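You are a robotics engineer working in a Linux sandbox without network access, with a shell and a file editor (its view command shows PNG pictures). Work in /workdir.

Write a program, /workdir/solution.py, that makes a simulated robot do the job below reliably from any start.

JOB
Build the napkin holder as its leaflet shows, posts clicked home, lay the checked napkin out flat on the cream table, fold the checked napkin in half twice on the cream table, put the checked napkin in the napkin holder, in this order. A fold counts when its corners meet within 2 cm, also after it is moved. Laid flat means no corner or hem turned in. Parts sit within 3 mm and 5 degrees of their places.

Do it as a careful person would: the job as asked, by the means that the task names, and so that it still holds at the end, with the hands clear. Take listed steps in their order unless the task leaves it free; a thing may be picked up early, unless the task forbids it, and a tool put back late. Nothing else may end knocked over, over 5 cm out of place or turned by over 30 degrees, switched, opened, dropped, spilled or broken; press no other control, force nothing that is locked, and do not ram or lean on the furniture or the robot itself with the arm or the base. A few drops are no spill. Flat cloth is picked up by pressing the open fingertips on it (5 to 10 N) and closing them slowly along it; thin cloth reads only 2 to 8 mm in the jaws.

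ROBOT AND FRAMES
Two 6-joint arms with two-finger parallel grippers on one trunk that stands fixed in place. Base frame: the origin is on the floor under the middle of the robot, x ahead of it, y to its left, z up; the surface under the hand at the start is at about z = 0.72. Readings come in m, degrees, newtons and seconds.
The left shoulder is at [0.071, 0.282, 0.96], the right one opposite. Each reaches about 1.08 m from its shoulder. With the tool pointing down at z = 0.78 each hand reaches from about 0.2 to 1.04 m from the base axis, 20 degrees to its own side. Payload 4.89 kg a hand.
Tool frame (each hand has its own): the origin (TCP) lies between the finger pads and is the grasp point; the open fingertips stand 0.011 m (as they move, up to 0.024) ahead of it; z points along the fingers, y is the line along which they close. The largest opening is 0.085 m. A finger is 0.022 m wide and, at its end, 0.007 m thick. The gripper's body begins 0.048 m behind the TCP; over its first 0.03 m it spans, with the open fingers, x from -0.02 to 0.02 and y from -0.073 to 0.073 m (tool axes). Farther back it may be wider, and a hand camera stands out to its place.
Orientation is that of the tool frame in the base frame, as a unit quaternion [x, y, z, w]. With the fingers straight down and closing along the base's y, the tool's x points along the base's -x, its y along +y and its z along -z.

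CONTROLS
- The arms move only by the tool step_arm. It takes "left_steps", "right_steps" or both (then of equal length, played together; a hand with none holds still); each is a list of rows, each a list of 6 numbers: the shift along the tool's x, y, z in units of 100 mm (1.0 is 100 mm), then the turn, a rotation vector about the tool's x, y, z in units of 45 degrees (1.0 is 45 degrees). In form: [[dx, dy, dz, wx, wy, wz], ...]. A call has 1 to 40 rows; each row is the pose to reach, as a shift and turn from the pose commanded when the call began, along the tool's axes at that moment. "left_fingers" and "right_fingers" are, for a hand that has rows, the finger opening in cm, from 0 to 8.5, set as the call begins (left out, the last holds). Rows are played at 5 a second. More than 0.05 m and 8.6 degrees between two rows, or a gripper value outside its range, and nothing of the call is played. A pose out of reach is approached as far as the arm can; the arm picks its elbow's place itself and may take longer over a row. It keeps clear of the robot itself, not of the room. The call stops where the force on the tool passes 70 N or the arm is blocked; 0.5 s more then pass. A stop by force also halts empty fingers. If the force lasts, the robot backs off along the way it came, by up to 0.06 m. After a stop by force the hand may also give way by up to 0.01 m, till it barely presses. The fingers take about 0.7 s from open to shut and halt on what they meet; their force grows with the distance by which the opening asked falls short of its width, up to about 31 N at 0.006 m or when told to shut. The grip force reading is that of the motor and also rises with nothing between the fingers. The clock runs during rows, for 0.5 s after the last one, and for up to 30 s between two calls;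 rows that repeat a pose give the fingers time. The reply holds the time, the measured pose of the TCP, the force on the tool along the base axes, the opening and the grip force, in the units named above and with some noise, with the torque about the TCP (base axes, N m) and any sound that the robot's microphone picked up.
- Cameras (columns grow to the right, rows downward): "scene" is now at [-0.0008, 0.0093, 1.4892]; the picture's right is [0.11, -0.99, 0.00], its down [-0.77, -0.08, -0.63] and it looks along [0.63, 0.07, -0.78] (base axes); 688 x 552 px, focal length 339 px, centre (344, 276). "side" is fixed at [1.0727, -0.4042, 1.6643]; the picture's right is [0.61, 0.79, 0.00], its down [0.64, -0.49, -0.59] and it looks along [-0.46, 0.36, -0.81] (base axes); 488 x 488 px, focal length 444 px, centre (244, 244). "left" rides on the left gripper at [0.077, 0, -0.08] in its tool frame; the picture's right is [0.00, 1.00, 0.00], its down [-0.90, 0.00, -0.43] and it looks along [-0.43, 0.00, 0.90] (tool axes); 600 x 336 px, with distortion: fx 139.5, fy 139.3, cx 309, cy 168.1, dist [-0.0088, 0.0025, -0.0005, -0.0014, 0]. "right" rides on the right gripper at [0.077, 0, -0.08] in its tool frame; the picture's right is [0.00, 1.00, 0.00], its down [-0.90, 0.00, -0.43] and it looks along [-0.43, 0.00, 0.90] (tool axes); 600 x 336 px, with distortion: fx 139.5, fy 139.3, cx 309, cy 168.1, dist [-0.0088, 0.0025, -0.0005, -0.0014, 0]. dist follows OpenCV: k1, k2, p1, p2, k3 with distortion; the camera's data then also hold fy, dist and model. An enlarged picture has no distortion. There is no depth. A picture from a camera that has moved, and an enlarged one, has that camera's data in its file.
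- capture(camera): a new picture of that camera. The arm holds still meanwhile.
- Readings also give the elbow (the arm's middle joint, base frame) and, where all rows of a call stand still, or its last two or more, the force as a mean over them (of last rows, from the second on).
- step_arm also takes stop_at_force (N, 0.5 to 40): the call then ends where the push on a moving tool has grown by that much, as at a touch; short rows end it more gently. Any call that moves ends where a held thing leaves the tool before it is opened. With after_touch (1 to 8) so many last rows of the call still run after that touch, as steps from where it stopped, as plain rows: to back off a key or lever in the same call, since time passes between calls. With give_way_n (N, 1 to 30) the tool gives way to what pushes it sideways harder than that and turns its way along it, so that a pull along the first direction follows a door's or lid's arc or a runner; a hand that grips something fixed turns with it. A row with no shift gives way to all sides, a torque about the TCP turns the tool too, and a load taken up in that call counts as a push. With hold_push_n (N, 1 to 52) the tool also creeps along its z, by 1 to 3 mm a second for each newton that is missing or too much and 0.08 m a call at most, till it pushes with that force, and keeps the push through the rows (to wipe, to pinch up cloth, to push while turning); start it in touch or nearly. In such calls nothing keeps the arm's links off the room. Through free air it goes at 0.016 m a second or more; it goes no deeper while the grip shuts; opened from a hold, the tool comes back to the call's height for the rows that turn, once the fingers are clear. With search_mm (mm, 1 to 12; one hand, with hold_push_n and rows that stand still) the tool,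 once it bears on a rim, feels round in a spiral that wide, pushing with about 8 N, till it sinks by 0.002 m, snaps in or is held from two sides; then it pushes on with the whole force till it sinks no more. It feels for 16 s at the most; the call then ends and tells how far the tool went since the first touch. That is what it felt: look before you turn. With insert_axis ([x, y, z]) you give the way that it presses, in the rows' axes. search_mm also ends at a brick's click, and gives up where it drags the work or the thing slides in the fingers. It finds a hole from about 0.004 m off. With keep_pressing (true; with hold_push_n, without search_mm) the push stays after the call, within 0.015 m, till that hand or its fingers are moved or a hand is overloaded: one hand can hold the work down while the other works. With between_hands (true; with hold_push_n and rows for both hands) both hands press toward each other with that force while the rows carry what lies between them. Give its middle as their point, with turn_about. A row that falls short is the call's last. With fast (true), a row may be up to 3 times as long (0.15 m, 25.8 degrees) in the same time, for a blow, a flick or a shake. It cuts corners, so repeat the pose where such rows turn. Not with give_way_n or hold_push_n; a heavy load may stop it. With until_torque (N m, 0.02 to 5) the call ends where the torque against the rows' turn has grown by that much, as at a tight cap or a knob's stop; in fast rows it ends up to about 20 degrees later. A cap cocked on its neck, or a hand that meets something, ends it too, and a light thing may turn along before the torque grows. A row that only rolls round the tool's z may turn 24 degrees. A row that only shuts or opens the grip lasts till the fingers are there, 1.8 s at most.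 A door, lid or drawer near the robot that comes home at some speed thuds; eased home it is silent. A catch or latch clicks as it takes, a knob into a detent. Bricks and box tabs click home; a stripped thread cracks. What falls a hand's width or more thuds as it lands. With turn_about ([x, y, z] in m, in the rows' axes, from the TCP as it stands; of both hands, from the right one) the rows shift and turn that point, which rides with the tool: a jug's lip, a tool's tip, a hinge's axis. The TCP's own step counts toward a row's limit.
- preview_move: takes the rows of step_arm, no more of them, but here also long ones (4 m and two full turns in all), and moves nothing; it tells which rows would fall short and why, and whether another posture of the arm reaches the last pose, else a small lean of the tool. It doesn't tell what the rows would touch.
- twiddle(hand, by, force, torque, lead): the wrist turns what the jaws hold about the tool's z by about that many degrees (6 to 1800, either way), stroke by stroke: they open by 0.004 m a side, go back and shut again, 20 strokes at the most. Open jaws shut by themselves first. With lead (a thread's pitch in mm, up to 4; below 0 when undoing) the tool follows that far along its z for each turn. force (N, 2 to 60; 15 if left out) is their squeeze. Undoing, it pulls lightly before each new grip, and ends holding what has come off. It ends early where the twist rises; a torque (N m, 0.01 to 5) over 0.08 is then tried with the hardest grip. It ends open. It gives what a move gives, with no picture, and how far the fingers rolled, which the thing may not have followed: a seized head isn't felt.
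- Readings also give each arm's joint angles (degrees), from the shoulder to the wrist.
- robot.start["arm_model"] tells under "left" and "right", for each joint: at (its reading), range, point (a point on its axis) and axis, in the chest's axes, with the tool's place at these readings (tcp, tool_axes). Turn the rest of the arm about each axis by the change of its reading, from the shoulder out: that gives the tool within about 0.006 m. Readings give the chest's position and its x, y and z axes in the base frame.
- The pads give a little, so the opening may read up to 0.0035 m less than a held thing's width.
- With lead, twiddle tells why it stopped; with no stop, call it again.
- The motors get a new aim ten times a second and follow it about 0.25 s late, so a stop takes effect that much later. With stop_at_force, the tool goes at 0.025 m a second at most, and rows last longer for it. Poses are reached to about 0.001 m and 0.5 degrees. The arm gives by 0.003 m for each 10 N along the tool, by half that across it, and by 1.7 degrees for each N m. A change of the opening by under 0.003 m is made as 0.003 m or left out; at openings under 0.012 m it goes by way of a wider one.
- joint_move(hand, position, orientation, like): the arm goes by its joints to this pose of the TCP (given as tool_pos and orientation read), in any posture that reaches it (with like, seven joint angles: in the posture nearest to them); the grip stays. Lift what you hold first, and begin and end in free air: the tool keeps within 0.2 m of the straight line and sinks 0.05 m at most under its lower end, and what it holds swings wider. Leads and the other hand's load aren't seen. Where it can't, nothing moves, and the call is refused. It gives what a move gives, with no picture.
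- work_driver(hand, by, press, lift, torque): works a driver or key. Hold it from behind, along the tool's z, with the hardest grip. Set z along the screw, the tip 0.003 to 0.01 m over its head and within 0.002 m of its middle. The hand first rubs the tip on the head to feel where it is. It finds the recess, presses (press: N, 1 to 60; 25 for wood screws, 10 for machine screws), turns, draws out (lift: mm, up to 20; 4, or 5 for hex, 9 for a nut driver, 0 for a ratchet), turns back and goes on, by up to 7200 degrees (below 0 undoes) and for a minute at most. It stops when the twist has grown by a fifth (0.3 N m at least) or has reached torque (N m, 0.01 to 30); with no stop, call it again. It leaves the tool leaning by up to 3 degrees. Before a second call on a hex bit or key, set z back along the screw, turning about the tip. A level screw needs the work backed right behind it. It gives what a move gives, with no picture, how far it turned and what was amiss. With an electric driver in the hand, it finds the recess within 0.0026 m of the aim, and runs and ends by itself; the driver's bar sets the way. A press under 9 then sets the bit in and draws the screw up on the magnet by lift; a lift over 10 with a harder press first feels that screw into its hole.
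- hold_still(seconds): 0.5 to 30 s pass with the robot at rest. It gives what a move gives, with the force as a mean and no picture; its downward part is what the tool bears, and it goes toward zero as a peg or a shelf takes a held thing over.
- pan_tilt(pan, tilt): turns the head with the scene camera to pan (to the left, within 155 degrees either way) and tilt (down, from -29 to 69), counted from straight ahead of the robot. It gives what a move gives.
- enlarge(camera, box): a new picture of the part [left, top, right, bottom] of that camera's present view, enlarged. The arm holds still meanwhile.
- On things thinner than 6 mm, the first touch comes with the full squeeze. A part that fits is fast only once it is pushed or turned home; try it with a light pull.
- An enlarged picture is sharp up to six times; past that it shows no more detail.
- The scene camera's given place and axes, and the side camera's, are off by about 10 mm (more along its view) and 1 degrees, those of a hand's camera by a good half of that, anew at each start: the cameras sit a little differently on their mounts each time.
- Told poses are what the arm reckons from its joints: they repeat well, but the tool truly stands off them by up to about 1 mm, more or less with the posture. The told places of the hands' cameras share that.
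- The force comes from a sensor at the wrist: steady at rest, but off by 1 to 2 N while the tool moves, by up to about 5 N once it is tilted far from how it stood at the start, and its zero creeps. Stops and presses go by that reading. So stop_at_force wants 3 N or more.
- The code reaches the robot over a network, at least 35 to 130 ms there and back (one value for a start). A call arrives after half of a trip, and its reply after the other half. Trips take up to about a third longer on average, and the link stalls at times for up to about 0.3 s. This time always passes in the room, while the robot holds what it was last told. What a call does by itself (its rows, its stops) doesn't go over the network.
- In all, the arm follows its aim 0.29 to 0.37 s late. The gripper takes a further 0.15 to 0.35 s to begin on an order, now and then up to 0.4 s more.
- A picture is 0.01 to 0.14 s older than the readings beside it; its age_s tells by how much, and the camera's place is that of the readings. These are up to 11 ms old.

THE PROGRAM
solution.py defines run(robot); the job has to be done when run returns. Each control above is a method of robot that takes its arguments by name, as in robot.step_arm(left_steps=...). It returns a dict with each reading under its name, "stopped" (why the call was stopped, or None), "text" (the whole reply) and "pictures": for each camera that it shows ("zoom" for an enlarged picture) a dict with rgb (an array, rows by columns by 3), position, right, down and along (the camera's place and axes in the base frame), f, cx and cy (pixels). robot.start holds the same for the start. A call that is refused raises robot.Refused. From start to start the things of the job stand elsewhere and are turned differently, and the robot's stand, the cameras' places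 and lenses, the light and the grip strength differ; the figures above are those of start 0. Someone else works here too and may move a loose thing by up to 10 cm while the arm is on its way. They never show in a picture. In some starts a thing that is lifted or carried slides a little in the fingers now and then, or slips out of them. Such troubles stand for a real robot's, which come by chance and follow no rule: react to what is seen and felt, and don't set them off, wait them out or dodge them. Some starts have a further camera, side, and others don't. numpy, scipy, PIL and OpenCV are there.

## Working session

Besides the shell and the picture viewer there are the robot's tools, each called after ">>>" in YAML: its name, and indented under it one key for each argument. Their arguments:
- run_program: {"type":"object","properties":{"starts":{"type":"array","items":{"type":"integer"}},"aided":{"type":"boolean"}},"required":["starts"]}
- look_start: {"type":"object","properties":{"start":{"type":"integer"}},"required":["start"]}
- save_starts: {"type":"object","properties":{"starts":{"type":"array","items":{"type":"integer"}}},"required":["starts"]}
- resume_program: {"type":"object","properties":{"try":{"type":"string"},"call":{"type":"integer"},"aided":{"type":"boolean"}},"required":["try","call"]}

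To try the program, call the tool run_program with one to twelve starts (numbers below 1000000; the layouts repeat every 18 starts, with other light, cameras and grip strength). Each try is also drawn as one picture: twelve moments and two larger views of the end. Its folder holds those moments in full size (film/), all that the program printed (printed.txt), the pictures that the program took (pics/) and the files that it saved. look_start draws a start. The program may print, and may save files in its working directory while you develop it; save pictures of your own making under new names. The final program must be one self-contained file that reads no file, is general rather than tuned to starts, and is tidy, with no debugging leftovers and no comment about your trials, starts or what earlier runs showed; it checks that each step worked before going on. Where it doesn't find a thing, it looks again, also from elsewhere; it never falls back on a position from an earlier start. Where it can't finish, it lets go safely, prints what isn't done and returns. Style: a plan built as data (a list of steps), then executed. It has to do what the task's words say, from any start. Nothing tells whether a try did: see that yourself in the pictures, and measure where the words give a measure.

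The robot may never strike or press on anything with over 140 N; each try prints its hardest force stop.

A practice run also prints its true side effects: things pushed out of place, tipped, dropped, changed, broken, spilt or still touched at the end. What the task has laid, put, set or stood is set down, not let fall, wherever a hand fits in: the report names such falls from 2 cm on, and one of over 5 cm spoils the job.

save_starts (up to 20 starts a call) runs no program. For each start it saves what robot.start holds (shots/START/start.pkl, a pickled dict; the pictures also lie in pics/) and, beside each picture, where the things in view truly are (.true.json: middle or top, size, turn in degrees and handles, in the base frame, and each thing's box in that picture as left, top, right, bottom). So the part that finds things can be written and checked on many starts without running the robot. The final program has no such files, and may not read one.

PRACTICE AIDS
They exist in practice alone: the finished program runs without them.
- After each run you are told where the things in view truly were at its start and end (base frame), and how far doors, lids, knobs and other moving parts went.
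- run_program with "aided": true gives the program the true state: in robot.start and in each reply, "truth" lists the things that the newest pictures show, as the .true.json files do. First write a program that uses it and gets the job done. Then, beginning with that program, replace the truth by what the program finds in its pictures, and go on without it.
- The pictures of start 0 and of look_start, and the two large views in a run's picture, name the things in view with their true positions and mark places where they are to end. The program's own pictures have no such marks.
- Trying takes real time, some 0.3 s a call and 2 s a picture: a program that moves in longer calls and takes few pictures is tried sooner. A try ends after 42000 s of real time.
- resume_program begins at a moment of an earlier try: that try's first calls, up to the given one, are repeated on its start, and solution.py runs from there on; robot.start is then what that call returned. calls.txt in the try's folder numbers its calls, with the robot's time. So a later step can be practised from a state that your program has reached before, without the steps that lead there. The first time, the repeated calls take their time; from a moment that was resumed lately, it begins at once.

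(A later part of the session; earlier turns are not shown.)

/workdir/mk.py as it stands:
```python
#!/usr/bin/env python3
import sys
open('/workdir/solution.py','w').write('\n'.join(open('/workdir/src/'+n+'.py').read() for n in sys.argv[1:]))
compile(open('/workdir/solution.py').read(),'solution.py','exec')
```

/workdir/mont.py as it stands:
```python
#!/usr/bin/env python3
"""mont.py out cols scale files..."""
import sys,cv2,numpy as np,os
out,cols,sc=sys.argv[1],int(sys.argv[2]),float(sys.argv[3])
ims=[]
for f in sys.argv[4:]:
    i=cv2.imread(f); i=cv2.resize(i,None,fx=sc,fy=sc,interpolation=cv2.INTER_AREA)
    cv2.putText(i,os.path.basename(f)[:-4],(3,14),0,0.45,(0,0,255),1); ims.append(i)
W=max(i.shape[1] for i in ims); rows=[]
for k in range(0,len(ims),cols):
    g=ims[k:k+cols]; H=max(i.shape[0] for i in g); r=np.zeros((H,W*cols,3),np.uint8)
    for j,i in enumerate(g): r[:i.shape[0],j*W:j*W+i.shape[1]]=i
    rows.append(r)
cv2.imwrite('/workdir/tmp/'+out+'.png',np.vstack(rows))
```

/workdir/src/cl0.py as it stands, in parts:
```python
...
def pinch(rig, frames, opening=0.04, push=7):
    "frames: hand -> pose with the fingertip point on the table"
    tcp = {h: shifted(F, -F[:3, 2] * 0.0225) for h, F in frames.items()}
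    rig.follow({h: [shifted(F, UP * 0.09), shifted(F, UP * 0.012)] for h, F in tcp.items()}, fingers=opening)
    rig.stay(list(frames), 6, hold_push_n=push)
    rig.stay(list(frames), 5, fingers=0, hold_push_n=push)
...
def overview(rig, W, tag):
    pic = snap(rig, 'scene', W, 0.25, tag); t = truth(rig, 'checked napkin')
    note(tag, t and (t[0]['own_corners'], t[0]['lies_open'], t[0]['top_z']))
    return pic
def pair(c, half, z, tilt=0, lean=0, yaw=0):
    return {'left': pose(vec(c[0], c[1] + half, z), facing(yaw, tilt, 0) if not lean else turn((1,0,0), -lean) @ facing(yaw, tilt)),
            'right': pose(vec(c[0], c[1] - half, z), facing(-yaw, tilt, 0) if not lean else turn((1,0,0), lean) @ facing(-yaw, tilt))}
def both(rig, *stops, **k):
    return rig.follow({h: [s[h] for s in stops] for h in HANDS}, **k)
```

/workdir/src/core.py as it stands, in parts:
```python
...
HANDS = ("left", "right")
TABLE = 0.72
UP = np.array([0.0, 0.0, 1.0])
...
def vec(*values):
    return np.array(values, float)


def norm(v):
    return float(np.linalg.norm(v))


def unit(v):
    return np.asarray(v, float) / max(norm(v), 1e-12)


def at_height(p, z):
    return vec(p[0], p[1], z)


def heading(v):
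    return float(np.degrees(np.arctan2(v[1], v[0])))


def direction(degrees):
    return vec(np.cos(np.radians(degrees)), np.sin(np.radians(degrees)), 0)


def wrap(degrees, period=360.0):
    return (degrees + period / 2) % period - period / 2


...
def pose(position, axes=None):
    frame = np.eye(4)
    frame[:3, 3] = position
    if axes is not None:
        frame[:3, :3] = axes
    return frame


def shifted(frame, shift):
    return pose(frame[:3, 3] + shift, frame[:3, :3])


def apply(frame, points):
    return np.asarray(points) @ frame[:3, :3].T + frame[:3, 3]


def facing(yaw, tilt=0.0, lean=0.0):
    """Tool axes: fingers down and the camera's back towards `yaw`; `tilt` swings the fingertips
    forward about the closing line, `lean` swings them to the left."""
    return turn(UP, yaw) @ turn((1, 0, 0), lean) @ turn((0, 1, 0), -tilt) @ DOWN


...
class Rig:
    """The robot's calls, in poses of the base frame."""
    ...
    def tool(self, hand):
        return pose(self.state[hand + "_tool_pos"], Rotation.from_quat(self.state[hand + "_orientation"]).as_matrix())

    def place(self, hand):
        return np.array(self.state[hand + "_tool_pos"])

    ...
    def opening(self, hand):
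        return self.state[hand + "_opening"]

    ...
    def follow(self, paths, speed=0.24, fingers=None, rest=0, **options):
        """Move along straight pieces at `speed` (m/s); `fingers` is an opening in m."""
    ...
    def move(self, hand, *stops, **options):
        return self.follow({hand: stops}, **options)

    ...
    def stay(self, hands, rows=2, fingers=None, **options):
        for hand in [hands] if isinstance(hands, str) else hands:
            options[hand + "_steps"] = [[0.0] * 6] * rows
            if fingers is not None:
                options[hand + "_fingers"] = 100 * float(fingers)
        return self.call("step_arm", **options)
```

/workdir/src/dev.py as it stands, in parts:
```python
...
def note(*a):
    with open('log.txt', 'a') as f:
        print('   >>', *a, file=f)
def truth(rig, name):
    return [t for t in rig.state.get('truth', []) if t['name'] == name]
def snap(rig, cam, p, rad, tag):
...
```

>>> run_program:
  starts: [4,14,7,16]
  aided: true

```text
start 4: the program ran to its end; ended at 25 s after 17 calls; force stops 0; side effects: none; picture: runs/007_start4/film.png
truly, at the start (base frame, m): oak slat middle [0.427, -0.317, 0.736], turned -87.0 degrees; oak slat middle [0.388, -0.315, 0.736], turned -93.0 degrees; oak slat middle [0.605, -0.526, 0.736], turned 5.0 degrees; oak slat middle [0.613, -0.565, 0.736], turned 0.0 degrees; grooved post middle [0.5, -0.647, 0.735], turned 38.0 degrees; grooved post middle [0.418, -0.613, 0.735], turned -121.0 degrees; grooved post middle [0.614, -0.704, 0.735], turned 95.0 degrees; grooved post middle [0.608, -0.634, 0.735], turned 73.0 degrees; checked napkin middle [0.578, 0.047, 0.739], its own corners [[0.524, 0.048, 0.728], [0.571, -0.053, 0.723], [0.582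, 0.127, 0.744], [0.543, 0.164, 0.721]], 19% lying open; cream table top [0.685, -0.67, 0.72], turned -90.0 degrees; napkin holder top [0.59, -0.355, 0.732], turned -90.0 degrees; napkin holder middle [0.59, -0.355, 0.73], turned -90.0 degrees
truly, at the end (base frame, m): oak slat middle [0.427, -0.317, 0.736], turned -87.0 degrees; oak slat middle [0.388, -0.315, 0.736], turned -93.0 degrees; oak slat middle [0.605, -0.526, 0.736], turned 5.0 degrees; oak slat middle [0.613, -0.565, 0.736], turned 0.0 degrees; grooved post middle [0.5, -0.647, 0.735], turned 38.0 degrees; grooved post middle [0.418, -0.613, 0.735], turned -121.0 degrees; grooved post middle [0.614, -0.704, 0.735], turned 95.0 degrees; grooved post middle [0.608, -0.634, 0.735], turned 73.0 degrees; checked napkin middle [0.474, -0.001, 0.728], its own corners [[0.63, 0.022, 0.721], [0.572, -0.089, 0.742], [0.497, 0.069, 0.721], [0.398, 0.174, 0.729]], 39% lying open; cream table top [0.685, -0.67, 0.72], turned -90.0 degrees; napkin holder top [0.59, -0.355, 0.732], turned -90.0 degrees; brass hinge middle [0.472, 0.46, 0.769], turned -90.0 degrees; locking peg middle [0.528, 0.46, 0.751], turned -90.0 degrees; shutter rail middle [0.625, 0.46, 0.816], turned -90.0 degrees; brass hinge middle [0.472, 0.54, 0.769], turned -90.0 degrees; fittings block middle [0.5, 0.5, 0.74], turned -90.0 degrees

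start 14: the program ran to its end; ended at 27 s after 17 calls; force stops 0; side effects: none; picture: runs/007_start14/film.png
truly, at the start (base frame, m): oak slat middle [0.44, -0.432, 0.736], turned -89.0 degrees; oak slat middle [0.396, -0.439, 0.736], turned -95.0 degrees; oak slat middle [0.568, -0.67, 0.736], turned -180.0 degrees; oak slat middle [0.652, -0.802, 0.736], turned -26.0 degrees; grooved post middle [0.495, -0.866, 0.735], turned -134.0 degrees; grooved post middle [0.382, -0.745, 0.735], turned 87.0 degrees; grooved post middle [0.414, -0.668, 0.735], turned -66.0 degrees; grooved post middle [0.49, -0.771, 0.735], turned 56.0 degrees; checked napkin middle [0.57, -0.096, 0.745], its own corners [[0.505, -0.086, 0.723], [0.595, -0.186, 0.726], [0.684, -0.106, 0.721], [0.544, 0.03, 0.722]], 24% lying open; cream table top [0.685, -0.77, 0.72], turned -90.0 degrees; napkin holder top [0.59, -0.455, 0.732], turned -90.0 degrees; shutter rail middle [0.625, 0.36, 0.816], turned -90.0 degrees
truly, at the end (base frame, m): oak slat middle [0.44, -0.432, 0.736], turned -89.0 degrees; oak slat middle [0.396, -0.439, 0.736], turned -95.0 degrees; oak slat middle [0.568, -0.67, 0.736], turned -180.0 degrees; oak slat middle [0.652, -0.802, 0.736], turned -26.0 degrees; grooved post middle [0.495, -0.866, 0.735], turned -134.0 degrees; grooved post middle [0.382, -0.745, 0.735], turned 87.0 degrees; grooved post middle [0.414, -0.668, 0.735], turned -66.0 degrees; grooved post middle [0.49, -0.771, 0.735], turned 56.0 degrees; checked napkin middle [0.575, 0.153, 0.729], its own corners [[0.648, 0.156, 0.721], [0.717, 0.158, 0.723], [0.663, 0.138, 0.761], [0.415, 0.18, 0.742]], 33% lying open; cream table top [0.685, -0.77, 0.72], turned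 -90.0 degrees; napkin holder top [0.59, -0.455, 0.732], turned -90.0 degrees; brass hinge middle [0.472, 0.36, 0.769], turned -90.0 degrees; locking peg middle [0.528, 0.36, 0.751], turned -90.0 degrees; napkin holder middle [0.59, -0.455, 0.73], turned -90.0 degrees; fittings block middle [0.5, 0.4, 0.74], turned -90.0 degrees; brass hinge middle [0.472, 0.44, 0.769], turned -90.0 degrees

start 7: the program ran to its end; ended at 24 s after 17 calls; force stops 0; side effects: none; picture: runs/007_start7/film.png
truly, at the start (base frame, m): oak slat middle [0.28, -0.111, 0.736], turned -94.0 degrees; oak slat middle [0.234, -0.118, 0.736], turned 96.0 degrees; oak slat middle [0.431, -0.274, 0.736], turned -1.0 degrees; oak slat middle [0.463, -0.315, 0.736], turned 0.0 degrees; grooved post middle [0.349, -0.465, 0.735], turned 113.0 degrees; grooved post middle [0.281, -0.339, 0.735], turned -110.0 degrees; grooved post middle [0.453, -0.394, 0.735], turned -45.0 degrees; grooved post middle [0.252, -0.271, 0.735], turned 173.0 degrees; checked napkin middle [0.447, 0.315, 0.741], its own corners [[0.399, 0.328, 0.722], [0.473, 0.229, 0.721], [0.461, 0.373, 0.746], [0.404, 0.431, 0.722]], 21% lying open; cream table top [0.535, -0.42, 0.72], turned -90.0 degrees; napkin holder top [0.44, -0.105, 0.732], turned -90.0 degrees; napkin holder leaflet middle [0.684, -0.355, 0.853], turned -91.0 degrees; napkin holder middle [0.44, -0.105, 0.73], turned -90.0 degrees
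truly, at the end (base frame, m): oak slat middle [0.28, -0.111, 0.736], turned -94.0 degrees; oak slat middle [0.234, -0.118, 0.736], turned 96.0 degrees; oak slat middle [0.431, -0.274, 0.736], turned -1.0 degrees; oak slat middle [0.463, -0.315, 0.736], turned 0.0 degrees; grooved post middle [0.349, -0.465, 0.735], turned 113.0 degrees; grooved post middle [0.281, -0.339, 0.735], turned -110.0 degrees; grooved post middle [0.453, -0.394, 0.735], turned -45.0 degrees; grooved post middle [0.252, -0.271, 0.735], turned 173.0 degrees; checked napkin middle [0.449, 0.27, 0.729], its own corners [[0.514, 0.311, 0.721], [0.502, 0.139, 0.727], [0.499, 0.285, 0.724], [0.467, 0.467, 0.721]], 37% lying open; cream table top [0.535, -0.42, 0.72], turned -90.0 degrees; napkin holder top [0.44, -0.105, 0.732], turned -90.0 degrees; shutter rail middle [0.475, 0.71, 0.816], turned -90.0 degrees; shutter rail middle [0.475, 0.79, 0.816], turned -90.0 degrees; brass hinge middle [0.322, 0.71, 0.769], turned -90.0 degrees; napkin holder middle [0.44, -0.105, 0.73], turned -90.0 degrees
truly, parts that move: left front window handle turns from 0 (shut) to 90 (open) degrees: 0 at the start, 0 to 0 on the way, 0 at the end

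start 16: the program ran to its end; ended at 24 s after 17 calls; force stops 0; side effects: none; picture: runs/007_start16/film.png
truly, at the start (base frame, m): oak slat middle [0.374, 0.002, 0.736], turned -88.0 degrees; oak slat middle [0.326, -0.004, 0.736], turned -81.0 degrees; oak slat middle [0.554, -0.183, 0.736], turned 1.0 degrees; oak slat middle [0.588, -0.219, 0.736], turned -2.0 degrees; grooved post middle [0.526, -0.322, 0.735], turned 172.0 degrees; grooved post middle [0.519, -0.401, 0.735], turned -72.0 degrees; grooved post middle [0.34, -0.163, 0.735], turned -143.0 degrees; grooved post middle [0.412, -0.275, 0.735], turned -113.0 degrees; checked napkin middle [0.569, 0.338, 0.741], its own corners [[0.517, 0.345, 0.734], [0.577, 0.25, 0.722], [0.649, 0.351, 0.721], [0.518, 0.461, 0.721]], 20% lying open; cream table top [0.635, -0.32, 0.72], turned -90.0 degrees; napkin holder top [0.54, -0.005, 0.732], turned -90.0 degrees; napkin holder leaflet middle [0.821, -0.305, 0.853], turned -93.0 degrees; napkin holder middle [0.54, -0.005, 0.73], turned -90.0 degrees
truly, at the end (base frame, m): oak slat middle [0.374, 0.002, 0.736], turned -88.0 degrees; oak slat middle [0.326, -0.004, 0.736], turned -81.0 degrees; oak slat middle [0.554, -0.183, 0.736], turned 1.0 degrees; oak slat middle [0.588, -0.219, 0.736], turned -2.0 degrees; grooved post middle [0.526, -0.322, 0.735], turned 172.0 degrees; grooved post middle [0.519, -0.401, 0.735], turned -72.0 degrees; grooved post middle [0.34, -0.163, 0.735], turned -143.0 degrees; grooved post middle [0.412, -0.275, 0.735], turned -113.0 degrees; checked napkin middle [0.469, 0.38, 0.729], its own corners [[0.636, 0.365, 0.721], [0.52, 0.241, 0.74], [0.5, 0.423, 0.726], [0.411, 0.581,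 0.743]], 44% lying open; cream table top [0.635, -0.32, 0.72], turned -90.0 degrees; napkin holder top [0.54, -0.005, 0.732], turned -90.0 degrees; shutter rail middle [0.575, 0.81, 0.816], turned -90.0 degrees; brass hinge middle [0.422, 0.81, 0.769], turned -90.0 degrees; locking peg middle [0.478, 0.81, 0.751], turned -90.0 degrees; shutter rail middle [0.575, 0.89, 0.816], turned -90.0 degrees; napkin holder middle [0.54, -0.005, 0.73], turned -90.0 degrees
```

```bash
cd /workdir/runs; cut -c1-260 007_start4/log.txt | grep -v enlarge; grep -h -A1 -B1 ">> half" 007_start{14,7,16}/log.txt | cut -c1-300; ../mont.py a 5 0.5 007_start{4,14,7,16}/s*_{pinched,lifted,taut,laid,free}.png
```

```text
#1 t=1.4 real=1 pan_tilt {'pan': 4.553767979158626, 'tilt': 50} 
#2 t=1.4 real=1 capture {'camera': 'scene'} taken
   >> begin ([[0.524, 0.048, 0.728], [0.571, -0.053, 0.723], [0.582, 0.127, 0.744], [0.543, 0.164, 0.721]], 0.19, 0.78)
#4 t=5.3 real=6 step_arm {'left_steps': 15, 'left_fingers': 4.0, 'right_steps': 15, 'right_fingers': 4.0} | l [0.5488, 0.1448, 0.7539] F[-0.3, -0.1, 0.4] o=0.0396 g=0.2 | r [0.5723, -0.0326, 0.7551] F[-1.4, -0.3, 1.4] o=0.0403 g=0.1 
#5 t=7.3 real=13 step_arm {'hold_push_n': 7, 'left_steps': 6, 'right_steps': 6} | l [0.5488, 0.1444, 0.7439] F[-1.0, 0.7, 6.7] o=0.04 g=0.8 | r [0.5723, -0.0329, 0.7493] F[-1.5, 0.0, 2.5] o=0.0403 g=0.4 
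#6 t=10.2 real=28 step_arm {'hold_push_n': 7, 'left_steps': 5, 'left_fingers': 0.0, 'right_steps': 5, 'right_fingers': 0.0} | l [0.5497, 0.1441, 0.7457] F[0.6, -0.8, 8.3] o=0.0022 g=42.0 | r [0.5724, -0.0325, 0.7479] F[-1.7, -0.8, 7.3] o=0.0014 g=41.6 
   >> pinched ([[0.523, 0.051, 0.723], [0.573, -0.06, 0.722], [0.579, 0.125, 0.751], [0.534, 0.141, 0.722]], 0.19, 0.755)
#8 t=11.8 real=37 step_arm {'left_steps': 4, 'right_steps': 4} | l [0.5493, 0.1432, 0.8918] F[-0.6, -0.1, 0.0] o=0.0014 g=41.9 | r [0.5721, -0.0329, 0.896] F[-1.2, 0.2, -0.7] o=0.0014 g=42.2 
#9 t=13.7 real=46 step_arm {'left_steps': 6, 'right_steps': 6} | l [0.6751, 0.1739, 1.1019] F[-0.4, -7.8, -0.5] o=0.0022 g=42.3 | r [0.6767, -0.0833, 1.1003] F[-0.3, 6.0, -0.6] o=0.0014 g=41.5 
   >> lifted ([[0.671, -0.006, 0.849], [0.737, -0.115, 0.935], [0.737, 0.075, 1.037], [0.673, 0.175, 1.073]], 0.19, 1.106)
#11 t=14.9 real=51 step_arm {'stop_at_force': 3, 'left_steps': 2, 'right_steps': 2} | l [0.6755, 0.174, 1.1028] F[-0.4, -7.2, -0.1] o=0.0022 g=41.9 | r [0.6764, -0.0842, 1.1016] F[-1.0, 5.6, -1.1] o=0.0014 g=42.3 stopped in row 1 (right hand): the force on the
   >> half 0.12910217852538353
   >> taut ([[0.666, -0.005, 0.851], [0.738, -0.113, 0.937], [0.748, 0.07, 1.032], [0.673, 0.176, 1.073]], 0.2, 1.107)
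#13 t=19.2 real=68 step_arm {'left_steps': 17, 'right_steps': 17} | l [0.4038, 0.1711, 0.7518] F[0.2, -6.2, 2.5] o=0.0022 g=42.5 | r [0.4044, -0.0836, 0.751] F[-0.5, 5.4, 0.2] o=0.0014 g=41.5 
   >> laid ([[0.63, 0.022, 0.721], [0.572, -0.089, 0.747], [0.496, 0.068, 0.721], [0.401, 0.173, 0.723]], 0.39, 0.763)
#15 t=22.1 real=78 step_arm {'left_steps': 3, 'left_fingers': 4.0, 'right_steps': 3, 'right_fingers': 4.0} | l [0.4037, 0.171, 0.7516] F[-1.0, -0.7, 0.1] o=0.04 g=0.0 | r [0.4046, -0.0839, 0.7507] F[-1.0, -1.0, -0.2] o=0.0396 g=0.1 
#16 t=24.7 real=82 step_arm {'left_steps': 9, 'right_steps': 9} | l [0.4036, 0.3219, 1.0501] F[-0.2, -0.8, 0.5] o=0.04 g=0.0 | r [0.4011, -0.2342, 1.0493] F[-1.5, -0.8, -1.1] o=0.0396 g=0.0 
   >> free ([[0.63, 0.022, 0.721], [0.572, -0.089, 0.742], [0.497, 0.069, 0.721], [0.398, 0.174, 0.729]], 0.39, 0.765)
#11 t=20.0 real=59 step_arm {'stop_at_force': 3, 'left_steps': 2, 'right_steps': 2} | l [0.6751, 0.1649, 1.1] F[1.0, -0.4, -0.4] o=0.0021 g=25.4 | r [0.6752, -0.2755, 1.0995] F[1.6, -0.5, -1.0] o=0.0 g=18.1 
   >> half 0.22020014759304773
#12 t=20.0 real=60 enlarge {'camera': 'scene', 'box': [232, 134, 442, 302]} 
--
#11 t=16.2 real=55 step_arm {'stop_at_force': 3, 'left_steps': 2, 'right_steps': 2} | l [0.5248, 0.4504, 1.1005] F[-1.7, -2.7, -1.0] o=0.0021 g=26.5 | r [0.5257, 0.14, 1.0998] F[0.0, 2.4, -1.1] o=0.0025 g=26.7 stopped in row 1 (right hand): the force on the tool changed by as much as was asked; the 
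   >> half 0.15520104703255067
#12 t=16.2 real=56 enlarge {'camera': 'scene', 'box': [268, 143, 504, 333]} 
--
#11 t=15.2 real=59 step_arm {'stop_at_force': 3, 'left_steps': 2, 'right_steps': 2} | l [0.6255, 0.5272, 1.102] F[-1.4, -7.3, 1.2] o=0.0022 g=31.2 | r [0.6249, 0.263, 1.1019] F[2.0, 7.6, 0.4] o=0.0022 g=31.3 stopped in row 1 (left hand): the force on the tool changed by as much as was asked; the com
   >> half 0.13210035011308635
#12 t=15.2 real=59 enlarge {'camera': 'scene', 'box': [274, 113, 499, 293]} 
```

View /workdir/tmp/a.png

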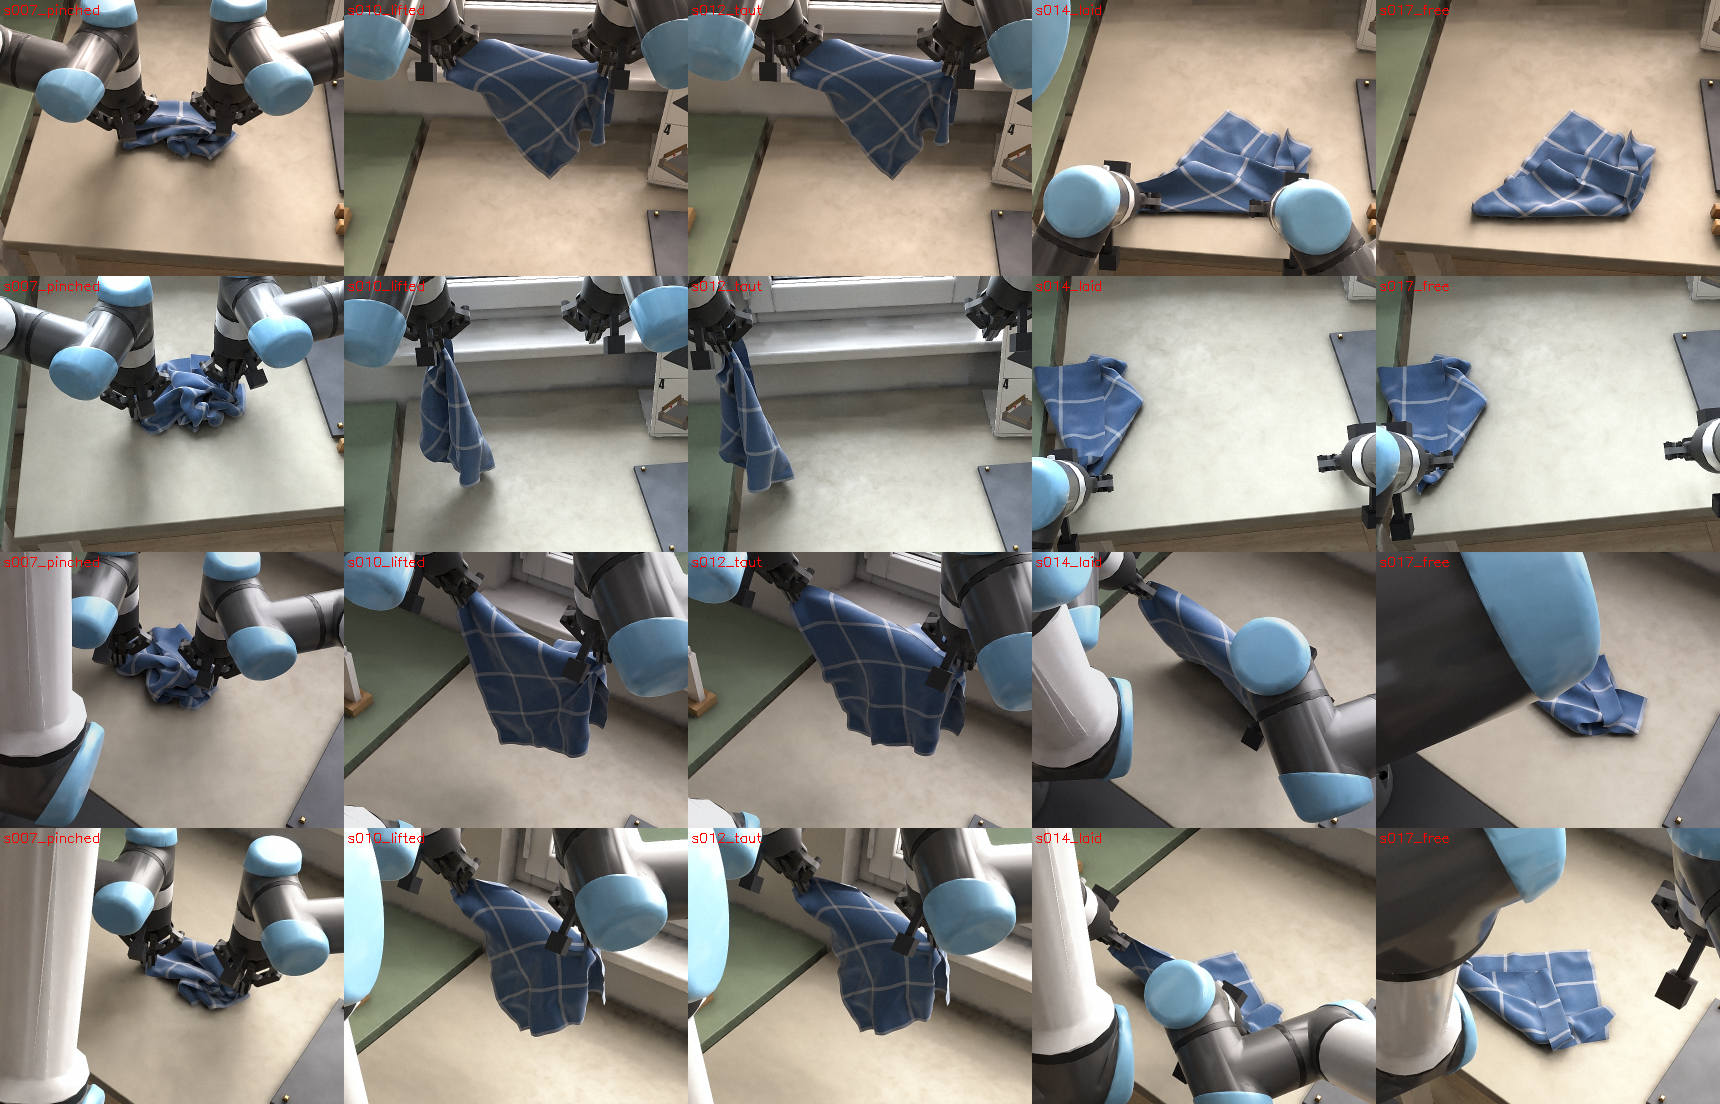

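```bash
cd /workdir
cat >> src/cl0.py <<'EOF'
def hand_view(rig, hand, W, tag, rad=0.24, z=1.12):
    rig.move(hand, pose(vec(W[0] - 0.08, W[1], z), facing(0, -10)))
    pic = snap(rig, hand, at_height(W, TABLE), rad, tag); t = truth(rig, 'checked napkin')
    note(tag, t and (t[0]['own_corners'], t[0]['lies_open'], t[0]['top_z']))
    return pic
def yaw_near(a, ref):
    return ref + wrap(a - ref, 180)
def tips(rig, tag):
    for h in HANDS:
        snap(rig, h, apply(rig.tool(h), vec(0, 0, 0.02)), 0.035, tag + h[0])
EOF
cat > src/e4.py <<'EOF'
def run(robot):
    rig = Rig(robot)
    near = 0.345; W = vec(near + 0.20, 0.045, TABLE)
    c = np.array([[0.63, 0.022, 0.721], [0.572, -0.089, 0.742], [0.497, 0.069, 0.721], [0.398, 0.174, 0.729]])
    hand_view(rig, 'left', W, 'top')
    fr = {}
    for h, k, a in (('left', 3, -65), ('right', 0, 188)):
        p = at_height(c[k] + direction(a) * 0.012, TABLE)
        fr[h] = pose(p, facing(yaw_near(a + 90, 0 if h == 'left' else -60)))
    pinch(rig, fr)
    tips(rig, 'pinched')
    rig.follow({h: [shifted(rig.tool(h), UP * 0.12)] for h in HANDS})
    X = near + 0.36
    both(rig, pair((X, W[1]), 0.11, 1.07, 0, yaw=45))
    both(rig, pair((X, W[1]), 0.16, 1.07, 0, yaw=45), stop_at_force=3)
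    half = norm(rig.place('left') - rig.place('right')) / 2; note('half', half)
    overview(rig, vec(X, W[1], 0.95), 'taut')
    half -= 0.002
    both(rig, pair((X, W[1]), half, 1.03, yaw=45), pair((X-0.06, W[1]), half, 0.97, yaw=45), pair((near + 0.10, W[1]), half, 0.77, yaw=45), pair((near + 0.06, W[1]), half, 0.748, yaw=45), speed=0.15)
    tips(rig, 'laid')
    rig.stay(HANDS, 3, fingers=0.04)
    tips(rig, 'open')
    rig.follow({h: [shifted(rig.tool(h), UP * 0.1), shifted(rig.tool(h), vec(0, 0.0 if h == 'left' else -0.25, 0.3))] for h in HANDS})
    hand_view(rig, 'left', W, 'top')
    overview(rig, W, 'free')
EOF
./mk.py core dev cl0 e4
```

```text
(no output)
```

>>> resume_program:
  try: "007_start4"
  call: 17
  aided: true

```text
start 4: the program ran to its end; ended at 53 s after 22 calls; force stops 0; side effects: none; picture: runs/008_start4/film.png
truly, at the start (base frame, m): oak slat middle [0.427, -0.317, 0.736], turned -87.0 degrees; oak slat middle [0.388, -0.315, 0.736], turned -93.0 degrees; oak slat middle [0.605, -0.526, 0.736], turned 5.0 degrees; oak slat middle [0.613, -0.565, 0.736], turned 0.0 degrees; grooved post middle [0.5, -0.647, 0.735], turned 38.0 degrees; grooved post middle [0.418, -0.613, 0.735], turned -121.0 degrees; grooved post middle [0.614, -0.704, 0.735], turned 95.0 degrees; grooved post middle [0.608, -0.634, 0.735], turned 73.0 degrees; checked napkin middle [0.578, 0.047, 0.739], its own corners [[0.524, 0.048, 0.728], [0.571, -0.053, 0.723], [0.582, 0.127, 0.744], [0.543, 0.164, 0.721]], 19% lying open; cream table top [0.685, -0.67, 0.72], turned -90.0 degrees; napkin holder top [0.59, -0.355, 0.732], turned -90.0 degrees; napkin holder middle [0.59, -0.355, 0.73], turned -90.0 degrees
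truly, at the end (base frame, m): oak slat middle [0.427, -0.317, 0.736], turned -87.0 degrees; oak slat middle [0.388, -0.315, 0.736], turned -93.0 degrees; oak slat middle [0.605, -0.526, 0.736], turned 5.0 degrees; oak slat middle [0.613, -0.565, 0.736], turned 0.0 degrees; grooved post middle [0.5, -0.647, 0.735], turned 38.0 degrees; grooved post middle [0.418, -0.613, 0.735], turned -121.0 degrees; grooved post middle [0.614, -0.704, 0.735], turned 95.0 degrees; grooved post middle [0.608, -0.634, 0.735], turned 73.0 degrees; checked napkin middle [0.493, 0.07, 0.727], its own corners [[0.39, -0.095, 0.733], [0.684, -0.024, 0.722], [0.533, 0.274, 0.721], [0.395, 0.186, 0.727]], 69% lying open; cream table top [0.685, -0.67, 0.72], turned -90.0 degrees; napkin holder top [0.59, -0.355, 0.732], turned -90.0 degrees; napkin holder middle [0.59, -0.355, 0.73], turned -90.0 degrees
```

```bash
cd /workdir/runs/008_start4; cut -c1-220 log.txt | grep -v enlarge | tail -12; ../../mont.py a 4 0.7 s*.png
```

```text
#8 t=36.5 real=103 step_arm {'left_steps': 3, 'right_steps': 3} | l [0.4024, 0.1628, 0.8645] F[0.1, 0.1, -0.9] o=0.0022 g=41.9 | r [0.6189, 0.0209, 0.8618] F[-0.5, 0.3, 0.3] o=0.0014 g=41.7 
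#9 t=38.8 real=113 step_arm {'left_steps': 8, 'right_steps': 8} | l [0.7053, 0.1558, 1.0702] F[-0.5, 0.3, -0.3] o=0.0022 g=41.9 | r [0.7054, -0.0651, 1.0708] F[-0.7, -1.0, -0.5] o=0.0014 g=41.5 
#10 t=41.1 real=122 step_arm {'stop_at_force': 3, 'left_steps': 2, 'right_steps': 2} | l [0.7045, 0.1872, 1.0698] F[0.0, -0.7, -0.1] o=0.0022 g=41.9 | r [0.7049, -0.0959, 1.0695] F[-0.5, 0.1, 0.4] o=0.0014 g=41.8 stopped
   >> half 0.14155022076987375
#11 t=41.1 real=123 capture {'camera': 'scene'} taken
   >> taut ([[0.706, -0.096, 1.045], [0.69, -0.039, 0.736], [0.736, 0.156, 0.844], [0.701, 0.184, 1.054]], 0.14, 1.072)
#13 t=45.4 real=142 step_arm {'left_steps': 17, 'right_steps': 17} | l [0.4052, 0.1833, 0.7494] F[1.0, -0.4, 2.5] o=0.0022 g=41.9 | r [0.4036, -0.0922, 0.7501] F[-0.3, 1.3, 1.3] o=0.0014 g=41.5 
#16 t=47.5 real=149 step_arm {'left_steps': 3, 'left_fingers': 4.0, 'right_steps': 3, 'right_fingers': 4.0} | l [0.4053, 0.1833, 0.7484] F[0.2, 0.3, 0.1] o=0.04 g=0.0 | r [0.4036, -0.0923, 0.7501] F[-0.1, 0.2, 0.4] o=0.0
#19 t=50.4 real=154 step_arm {'left_steps': 10, 'right_steps': 10} | l [0.405, 0.183, 1.0487] F[-0.2, 0.1, -0.7] o=0.04 g=0.0 | r [0.4031, -0.3414, 1.0511] F[-1.0, 0.3, -0.3] o=0.0403 g=0.0 
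#20 t=52.3 real=156 step_arm {'left_steps': 6} | l [0.4648, 0.0443, 1.1199] F[0.4, 0.7, -0.4] o=0.04 g=0.1 
   >> top ([[0.39, -0.095, 0.733], [0.684, -0.024, 0.722], [0.533, 0.274, 0.721], [0.395, 0.186, 0.727]], 0.69, 0.751)
   >> free ([[0.39, -0.095, 0.733], [0.684, -0.024, 0.722], [0.533, 0.274, 0.721], [0.395, 0.186, 0.727]], 0.69, 0.751)
```

View /workdir/tmp/a.png

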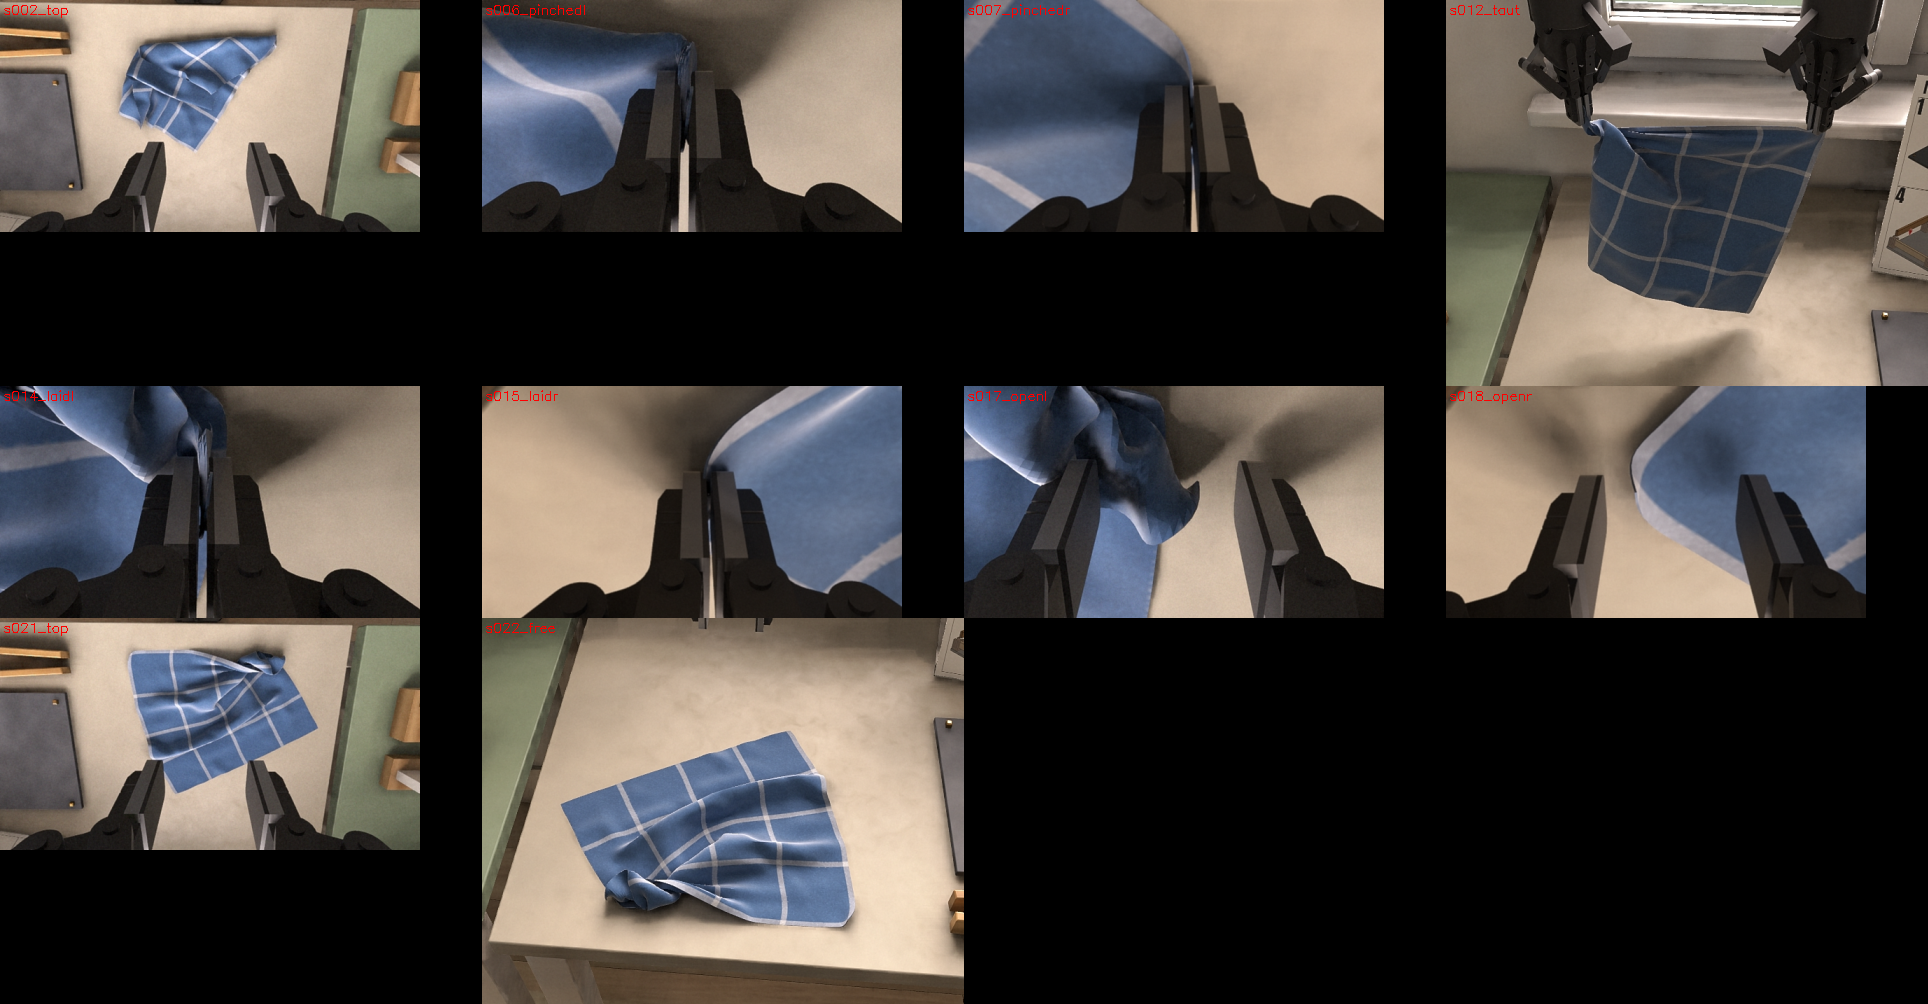

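```bash
cd /workdir; cat > src/e4.py <<'EOF'
def run(robot):
    rig = Rig(robot)
    near = 0.345; W = vec(near + 0.20, 0.045, TABLE)
    L, Rr = vec(0.533, 0.274, TABLE), vec(0.684, -0.024, TABLE)
    e = unit(L - Rr); inward = np.cross(UP, e); a = heading(-inward)
    note('len', norm(L - Rr), a)
    rig.move('left', pose(vec(0.5, 0.3, 1.0), facing(0)))
    fr = {'left': pose(L + unit(inward - e) * 0.010, facing(a - 45)),
          'right': pose(Rr + e * 0.02 + inward * 0.006, facing(a - 90))}
    pinch(rig, fr, opening=0.035)
    tips(rig, 'pinched')
    X = near + 0.37
    def at(x, half, z): return {'left': pose(vec(x, W[1] + half, z), facing(-45)), 'right': pose(vec(x, W[1] - half, z), facing(-90))}
    rig.follow({h: [shifted(rig.tool(h), UP * 0.12 + inward * 0.03)] for h in HANDS})
    both(rig, at(X - 0.1, 0.13, 1.09), at(X, 0.13, 1.09))
    both(rig, at(X, 0.18, 1.09), stop_at_force=3)
    half = norm(rig.place('left') - rig.place('right')) / 2; note('half', half)
    overview(rig, vec(X, W[1], 0.95), 'taut')
    half -= 0.002
    both(rig, at(X, half, 1.05), at(X - 0.06, half, 0.98), at(near + 0.10, half, 0.77), at(near + 0.05, half, 0.749), speed=0.15)
    tips(rig, 'laid')
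    rig.stay(HANDS, 3, fingers=0.035)
    tips(rig, 'open')
    out = {'left': vec(-0.03, 0.03, 0), 'right': vec(-0.04, 0, 0)}
    rig.follow({h: [shifted(rig.tool(h), out[h] * 0.2 - UP * 0.002), shifted(rig.tool(h), out[h] - UP * 0.002)] for h in HANDS}, speed=0.05)
    rig.follow({h: [shifted(rig.tool(h), UP * 0.1), shifted(rig.tool(h), vec(0, 0.0 if h == 'left' else -0.25, 0.3))] for h in HANDS})
    hand_view(rig, 'left', W, 'top')
    overview(rig, W, 'free')
EOF
./mk.py core dev cl0 e4
```

```text
(no output)
```

>>> resume_program:
  try: "008_start4"
  call: 39
  aided: true

```text
start 4: the program ran to its end; ended at 82 s after 22 calls; force stops 0; side effects: none; picture: runs/009_start4/film.png
truly, at the start (base frame, m): oak slat middle [0.427, -0.317, 0.736], turned -87.0 degrees; oak slat middle [0.388, -0.315, 0.736], turned -93.0 degrees; oak slat middle [0.605, -0.526, 0.736], turned 5.0 degrees; oak slat middle [0.613, -0.565, 0.736], turned 0.0 degrees; grooved post middle [0.5, -0.647, 0.735], turned 38.0 degrees; grooved post middle [0.418, -0.613, 0.735], turned -121.0 degrees; grooved post middle [0.614, -0.704, 0.735], turned 95.0 degrees; grooved post middle [0.608, -0.634, 0.735], turned 73.0 degrees; checked napkin middle [0.578, 0.047, 0.739], its own corners [[0.524, 0.048, 0.728], [0.571, -0.053, 0.723], [0.582, 0.127, 0.744], [0.543, 0.164, 0.721]], 19% lying open; cream table top [0.685, -0.67, 0.72], turned -90.0 degrees; napkin holder top [0.59, -0.355, 0.732], turned -90.0 degrees; napkin holder middle [0.59, -0.355, 0.73], turned -90.0 degrees
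truly, at the end (base frame, m): oak slat middle [0.427, -0.317, 0.736], turned -87.0 degrees; oak slat middle [0.388, -0.315, 0.736], turned -93.0 degrees; oak slat middle [0.605, -0.526, 0.736], turned 5.0 degrees; oak slat middle [0.613, -0.565, 0.736], turned 0.0 degrees; grooved post middle [0.5, -0.647, 0.735], turned 38.0 degrees; grooved post middle [0.418, -0.613, 0.735], turned -121.0 degrees; grooved post middle [0.614, -0.704, 0.735], turned 95.0 degrees; grooved post middle [0.608, -0.634, 0.735], turned 73.0 degrees; checked napkin middle [0.497, 0.076, 0.727], its own corners [[0.39, -0.096, 0.732], [0.694, -0.009, 0.721], [0.538, 0.263, 0.721], [0.416, 0.196, 0.727]], 70% lying open; cream table top [0.685, -0.67, 0.72], turned -90.0 degrees; napkin holder top [0.59, -0.355, 0.732], turned -90.0 degrees; napkin holder middle [0.59, -0.355, 0.73], turned -90.0 degrees
truly, parts that move: left front window handle turns from 0 (shut) to 90 (open) degrees: 0 at the start, 0 to 0 on the way, 0 at the end
```

```bash
cd /workdir/runs/009_start4; cut -c1-250 log.txt | grep -v enlarge | head -8; ../../mont.py a 4 0.6 s*pinched*.png s*taut* s*free*
```

```text
   >> len 0.3340733452402332 26.871852954327924
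#1 t=54.4 real=86 step_arm {'left_steps': 6} | l [0.499, 0.3007, 0.9998] F[-0.2, -0.8, 0.1] o=0.04 g=0.0 
#2 t=57.6 real=88 step_arm {'left_steps': 12, 'left_fingers': 3.5000000000000004, 'right_steps': 12, 'right_fingers': 3.5000000000000004} | l [0.5315, 0.2648, 0.7547] F[-0.3, 0.5, 0.5] o=0.0353 g=0.1 | r [0.6705, -0.0094, 0.7541] F[-0.5, 0.0, 0.9] o=
#3 t=59.5 real=92 step_arm {'hold_push_n': 7, 'left_steps': 6, 'right_steps': 6} | l [0.531, 0.2648, 0.7445] F[-0.9, 1.3, 6.1] o=0.0353 g=0.3 | r [0.6699, -0.0095, 0.7442] F[-1.0, -0.2, 3.2] o=0.0356 g=0.2 
#4 t=62.0 real=100 step_arm {'hold_push_n': 7, 'left_steps': 5, 'left_fingers': 0.0, 'right_steps': 5, 'right_fingers': 0.0} | l [0.5314, 0.2644, 0.7454] F[-0.8, -1.1, 9.7] o=0.0 g=31.1 | r [0.6699, -0.0091, 0.7452] F[-1.5, 1.3, 7.2] o=0.0 g=33.8 
#7 t=63.3 real=105 step_arm {'left_steps': 3, 'right_steps': 3} | l [0.5115, 0.2541, 0.8337] F[0.7, -0.3, 0.1] o=0.0 g=31.5 | r [0.6503, -0.0198, 0.8332] F[0.5, 0.3, -0.1] o=0.0 g=34.3 stopped in row 3 (right hand): the held thing left the tool; the 
#8 t=65.8 real=107 step_arm {'left_steps': 9, 'right_steps': 9} | l [0.7145, 0.1748, 1.0902] F[-0.6, 0.5, 0.1] o=0.0 g=31.3 | r [0.7137, -0.0855, 1.0904] F[-0.9, -0.2, 0.3] o=0.0 g=34.7 
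#9 t=68.6 real=109 step_arm {'stop_at_force': 3, 'left_steps': 2, 'right_steps': 2} | l [0.7146, 0.2253, 1.0901] F[-0.3, -0.9, -0.1] o=0.0 g=31.5 | r [0.7158, -0.1351, 1.0902] F[-1.0, -0.3, 0.3] o=0.0 g=34.1 
```

View /workdir/tmp/a.png

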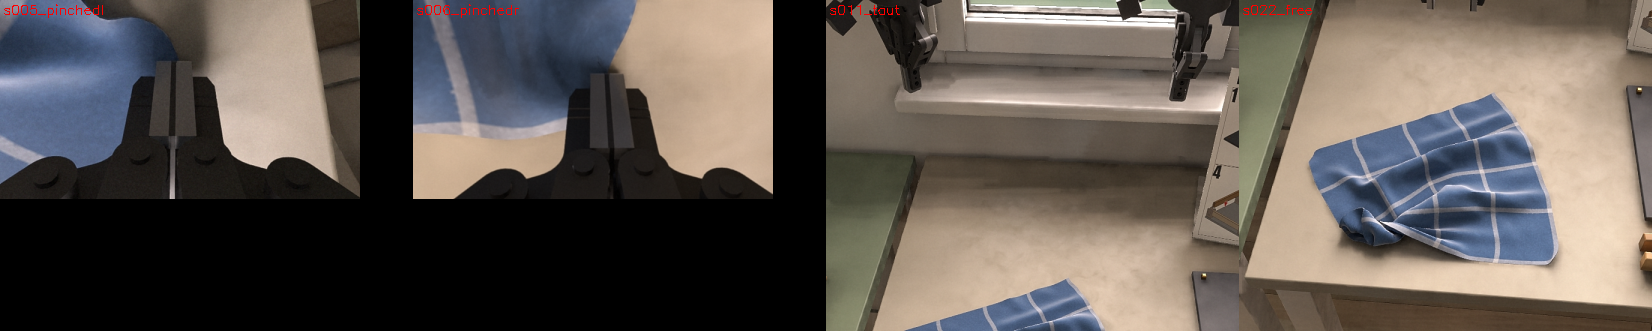

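```bash
cd /workdir; python3 - <<'EOF'
s=open('src/e4.py').read()
s=s.replace("""pose(L + unit(inward - e) * 0.010, facing(a - 45))""","pose(L + unit(inward - e) * 0.025, facing(a - 45))")
s=s.replace("""pose(Rr + e * 0.02 + inward * 0.006, facing(a - 90))""","pose(Rr + e * 0.02 + inward * 0.02, facing(a - 90))")
s=s.replace("opening=0.035)","opening=0.05)").replace("fingers=0.035","fingers=0.05")
s=s.replace("    tips(rig, 'pinched')\n","    tips(rig, 'pinched')\n    if min(rig.opening(h) for h in HANDS) < 0.0005: return\n")
s=s.replace("at(X - 0.1, 0.13, 1.09), at(X, 0.13, 1.09)","at(X - 0.1, 0.135, 1.11), at(X, 0.135, 1.11)").replace("0.18, 1.09","0.18, 1.11").replace("X = near + 0.37","X = near + 0.39")
open('src/e4.py','w').write(s)
EOF
./mk.py core dev cl0 e4
```

```text
(no output)
```

>>> resume_program:
  try: "008_start4"
  call: 39
  aided: true

```text
start 4: the program ran to its end; ended at 82 s after 22 calls; force stops 0; side effects: none; picture: runs/010_start4/film.png
truly, at the start (base frame, m): oak slat middle [0.427, -0.317, 0.736], turned -87.0 degrees; oak slat middle [0.388, -0.315, 0.736], turned -93.0 degrees; oak slat middle [0.605, -0.526, 0.736], turned 5.0 degrees; oak slat middle [0.613, -0.565, 0.736], turned 0.0 degrees; grooved post middle [0.5, -0.647, 0.735], turned 38.0 degrees; grooved post middle [0.418, -0.613, 0.735], turned -121.0 degrees; grooved post middle [0.614, -0.704, 0.735], turned 95.0 degrees; grooved post middle [0.608, -0.634, 0.735], turned 73.0 degrees; checked napkin middle [0.578, 0.047, 0.739], its own corners [[0.524, 0.048, 0.728], [0.571, -0.053, 0.723], [0.582, 0.127, 0.744], [0.543, 0.164, 0.721]], 19% lying open; cream table top [0.685, -0.67, 0.72], turned -90.0 degrees; napkin holder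 top [0.59, -0.355, 0.732], turned -90.0 degrees; napkin holder middle [0.59, -0.355, 0.73], turned -90.0 degrees
truly, at the end (base frame, m): oak slat middle [0.427, -0.317, 0.736], turned -87.0 degrees; oak slat middle [0.388, -0.315, 0.736], turned -93.0 degrees; oak slat middle [0.605, -0.526, 0.736], turned 5.0 degrees; oak slat middle [0.613, -0.565, 0.736], turned 0.0 degrees; grooved post middle [0.5, -0.647, 0.735], turned 38.0 degrees; grooved post middle [0.418, -0.613, 0.735], turned -121.0 degrees; grooved post middle [0.614, -0.704, 0.735], turned 95.0 degrees; grooved post middle [0.608, -0.634, 0.735], turned 73.0 degrees; checked napkin middle [0.515, 0.058, 0.723], its own corners [[0.67, -0.095, 0.721], [0.407, -0.109, 0.723], [0.406, 0.21, 0.731], [0.655, 0.218, 0.724]], 83% lying open; cream table top [0.685, -0.67, 0.72], turned -90.0 degrees; napkin holder top [0.59, -0.355, 0.732], turned -90.0 degrees; napkin holder middle [0.59, -0.355, 0.73], turned -90.0 degrees
truly, parts that move: left front window handle turns from 0 (shut) to 90 (open) degrees: 0 at the start, 0 to 0 on the way, 0 at the end
```

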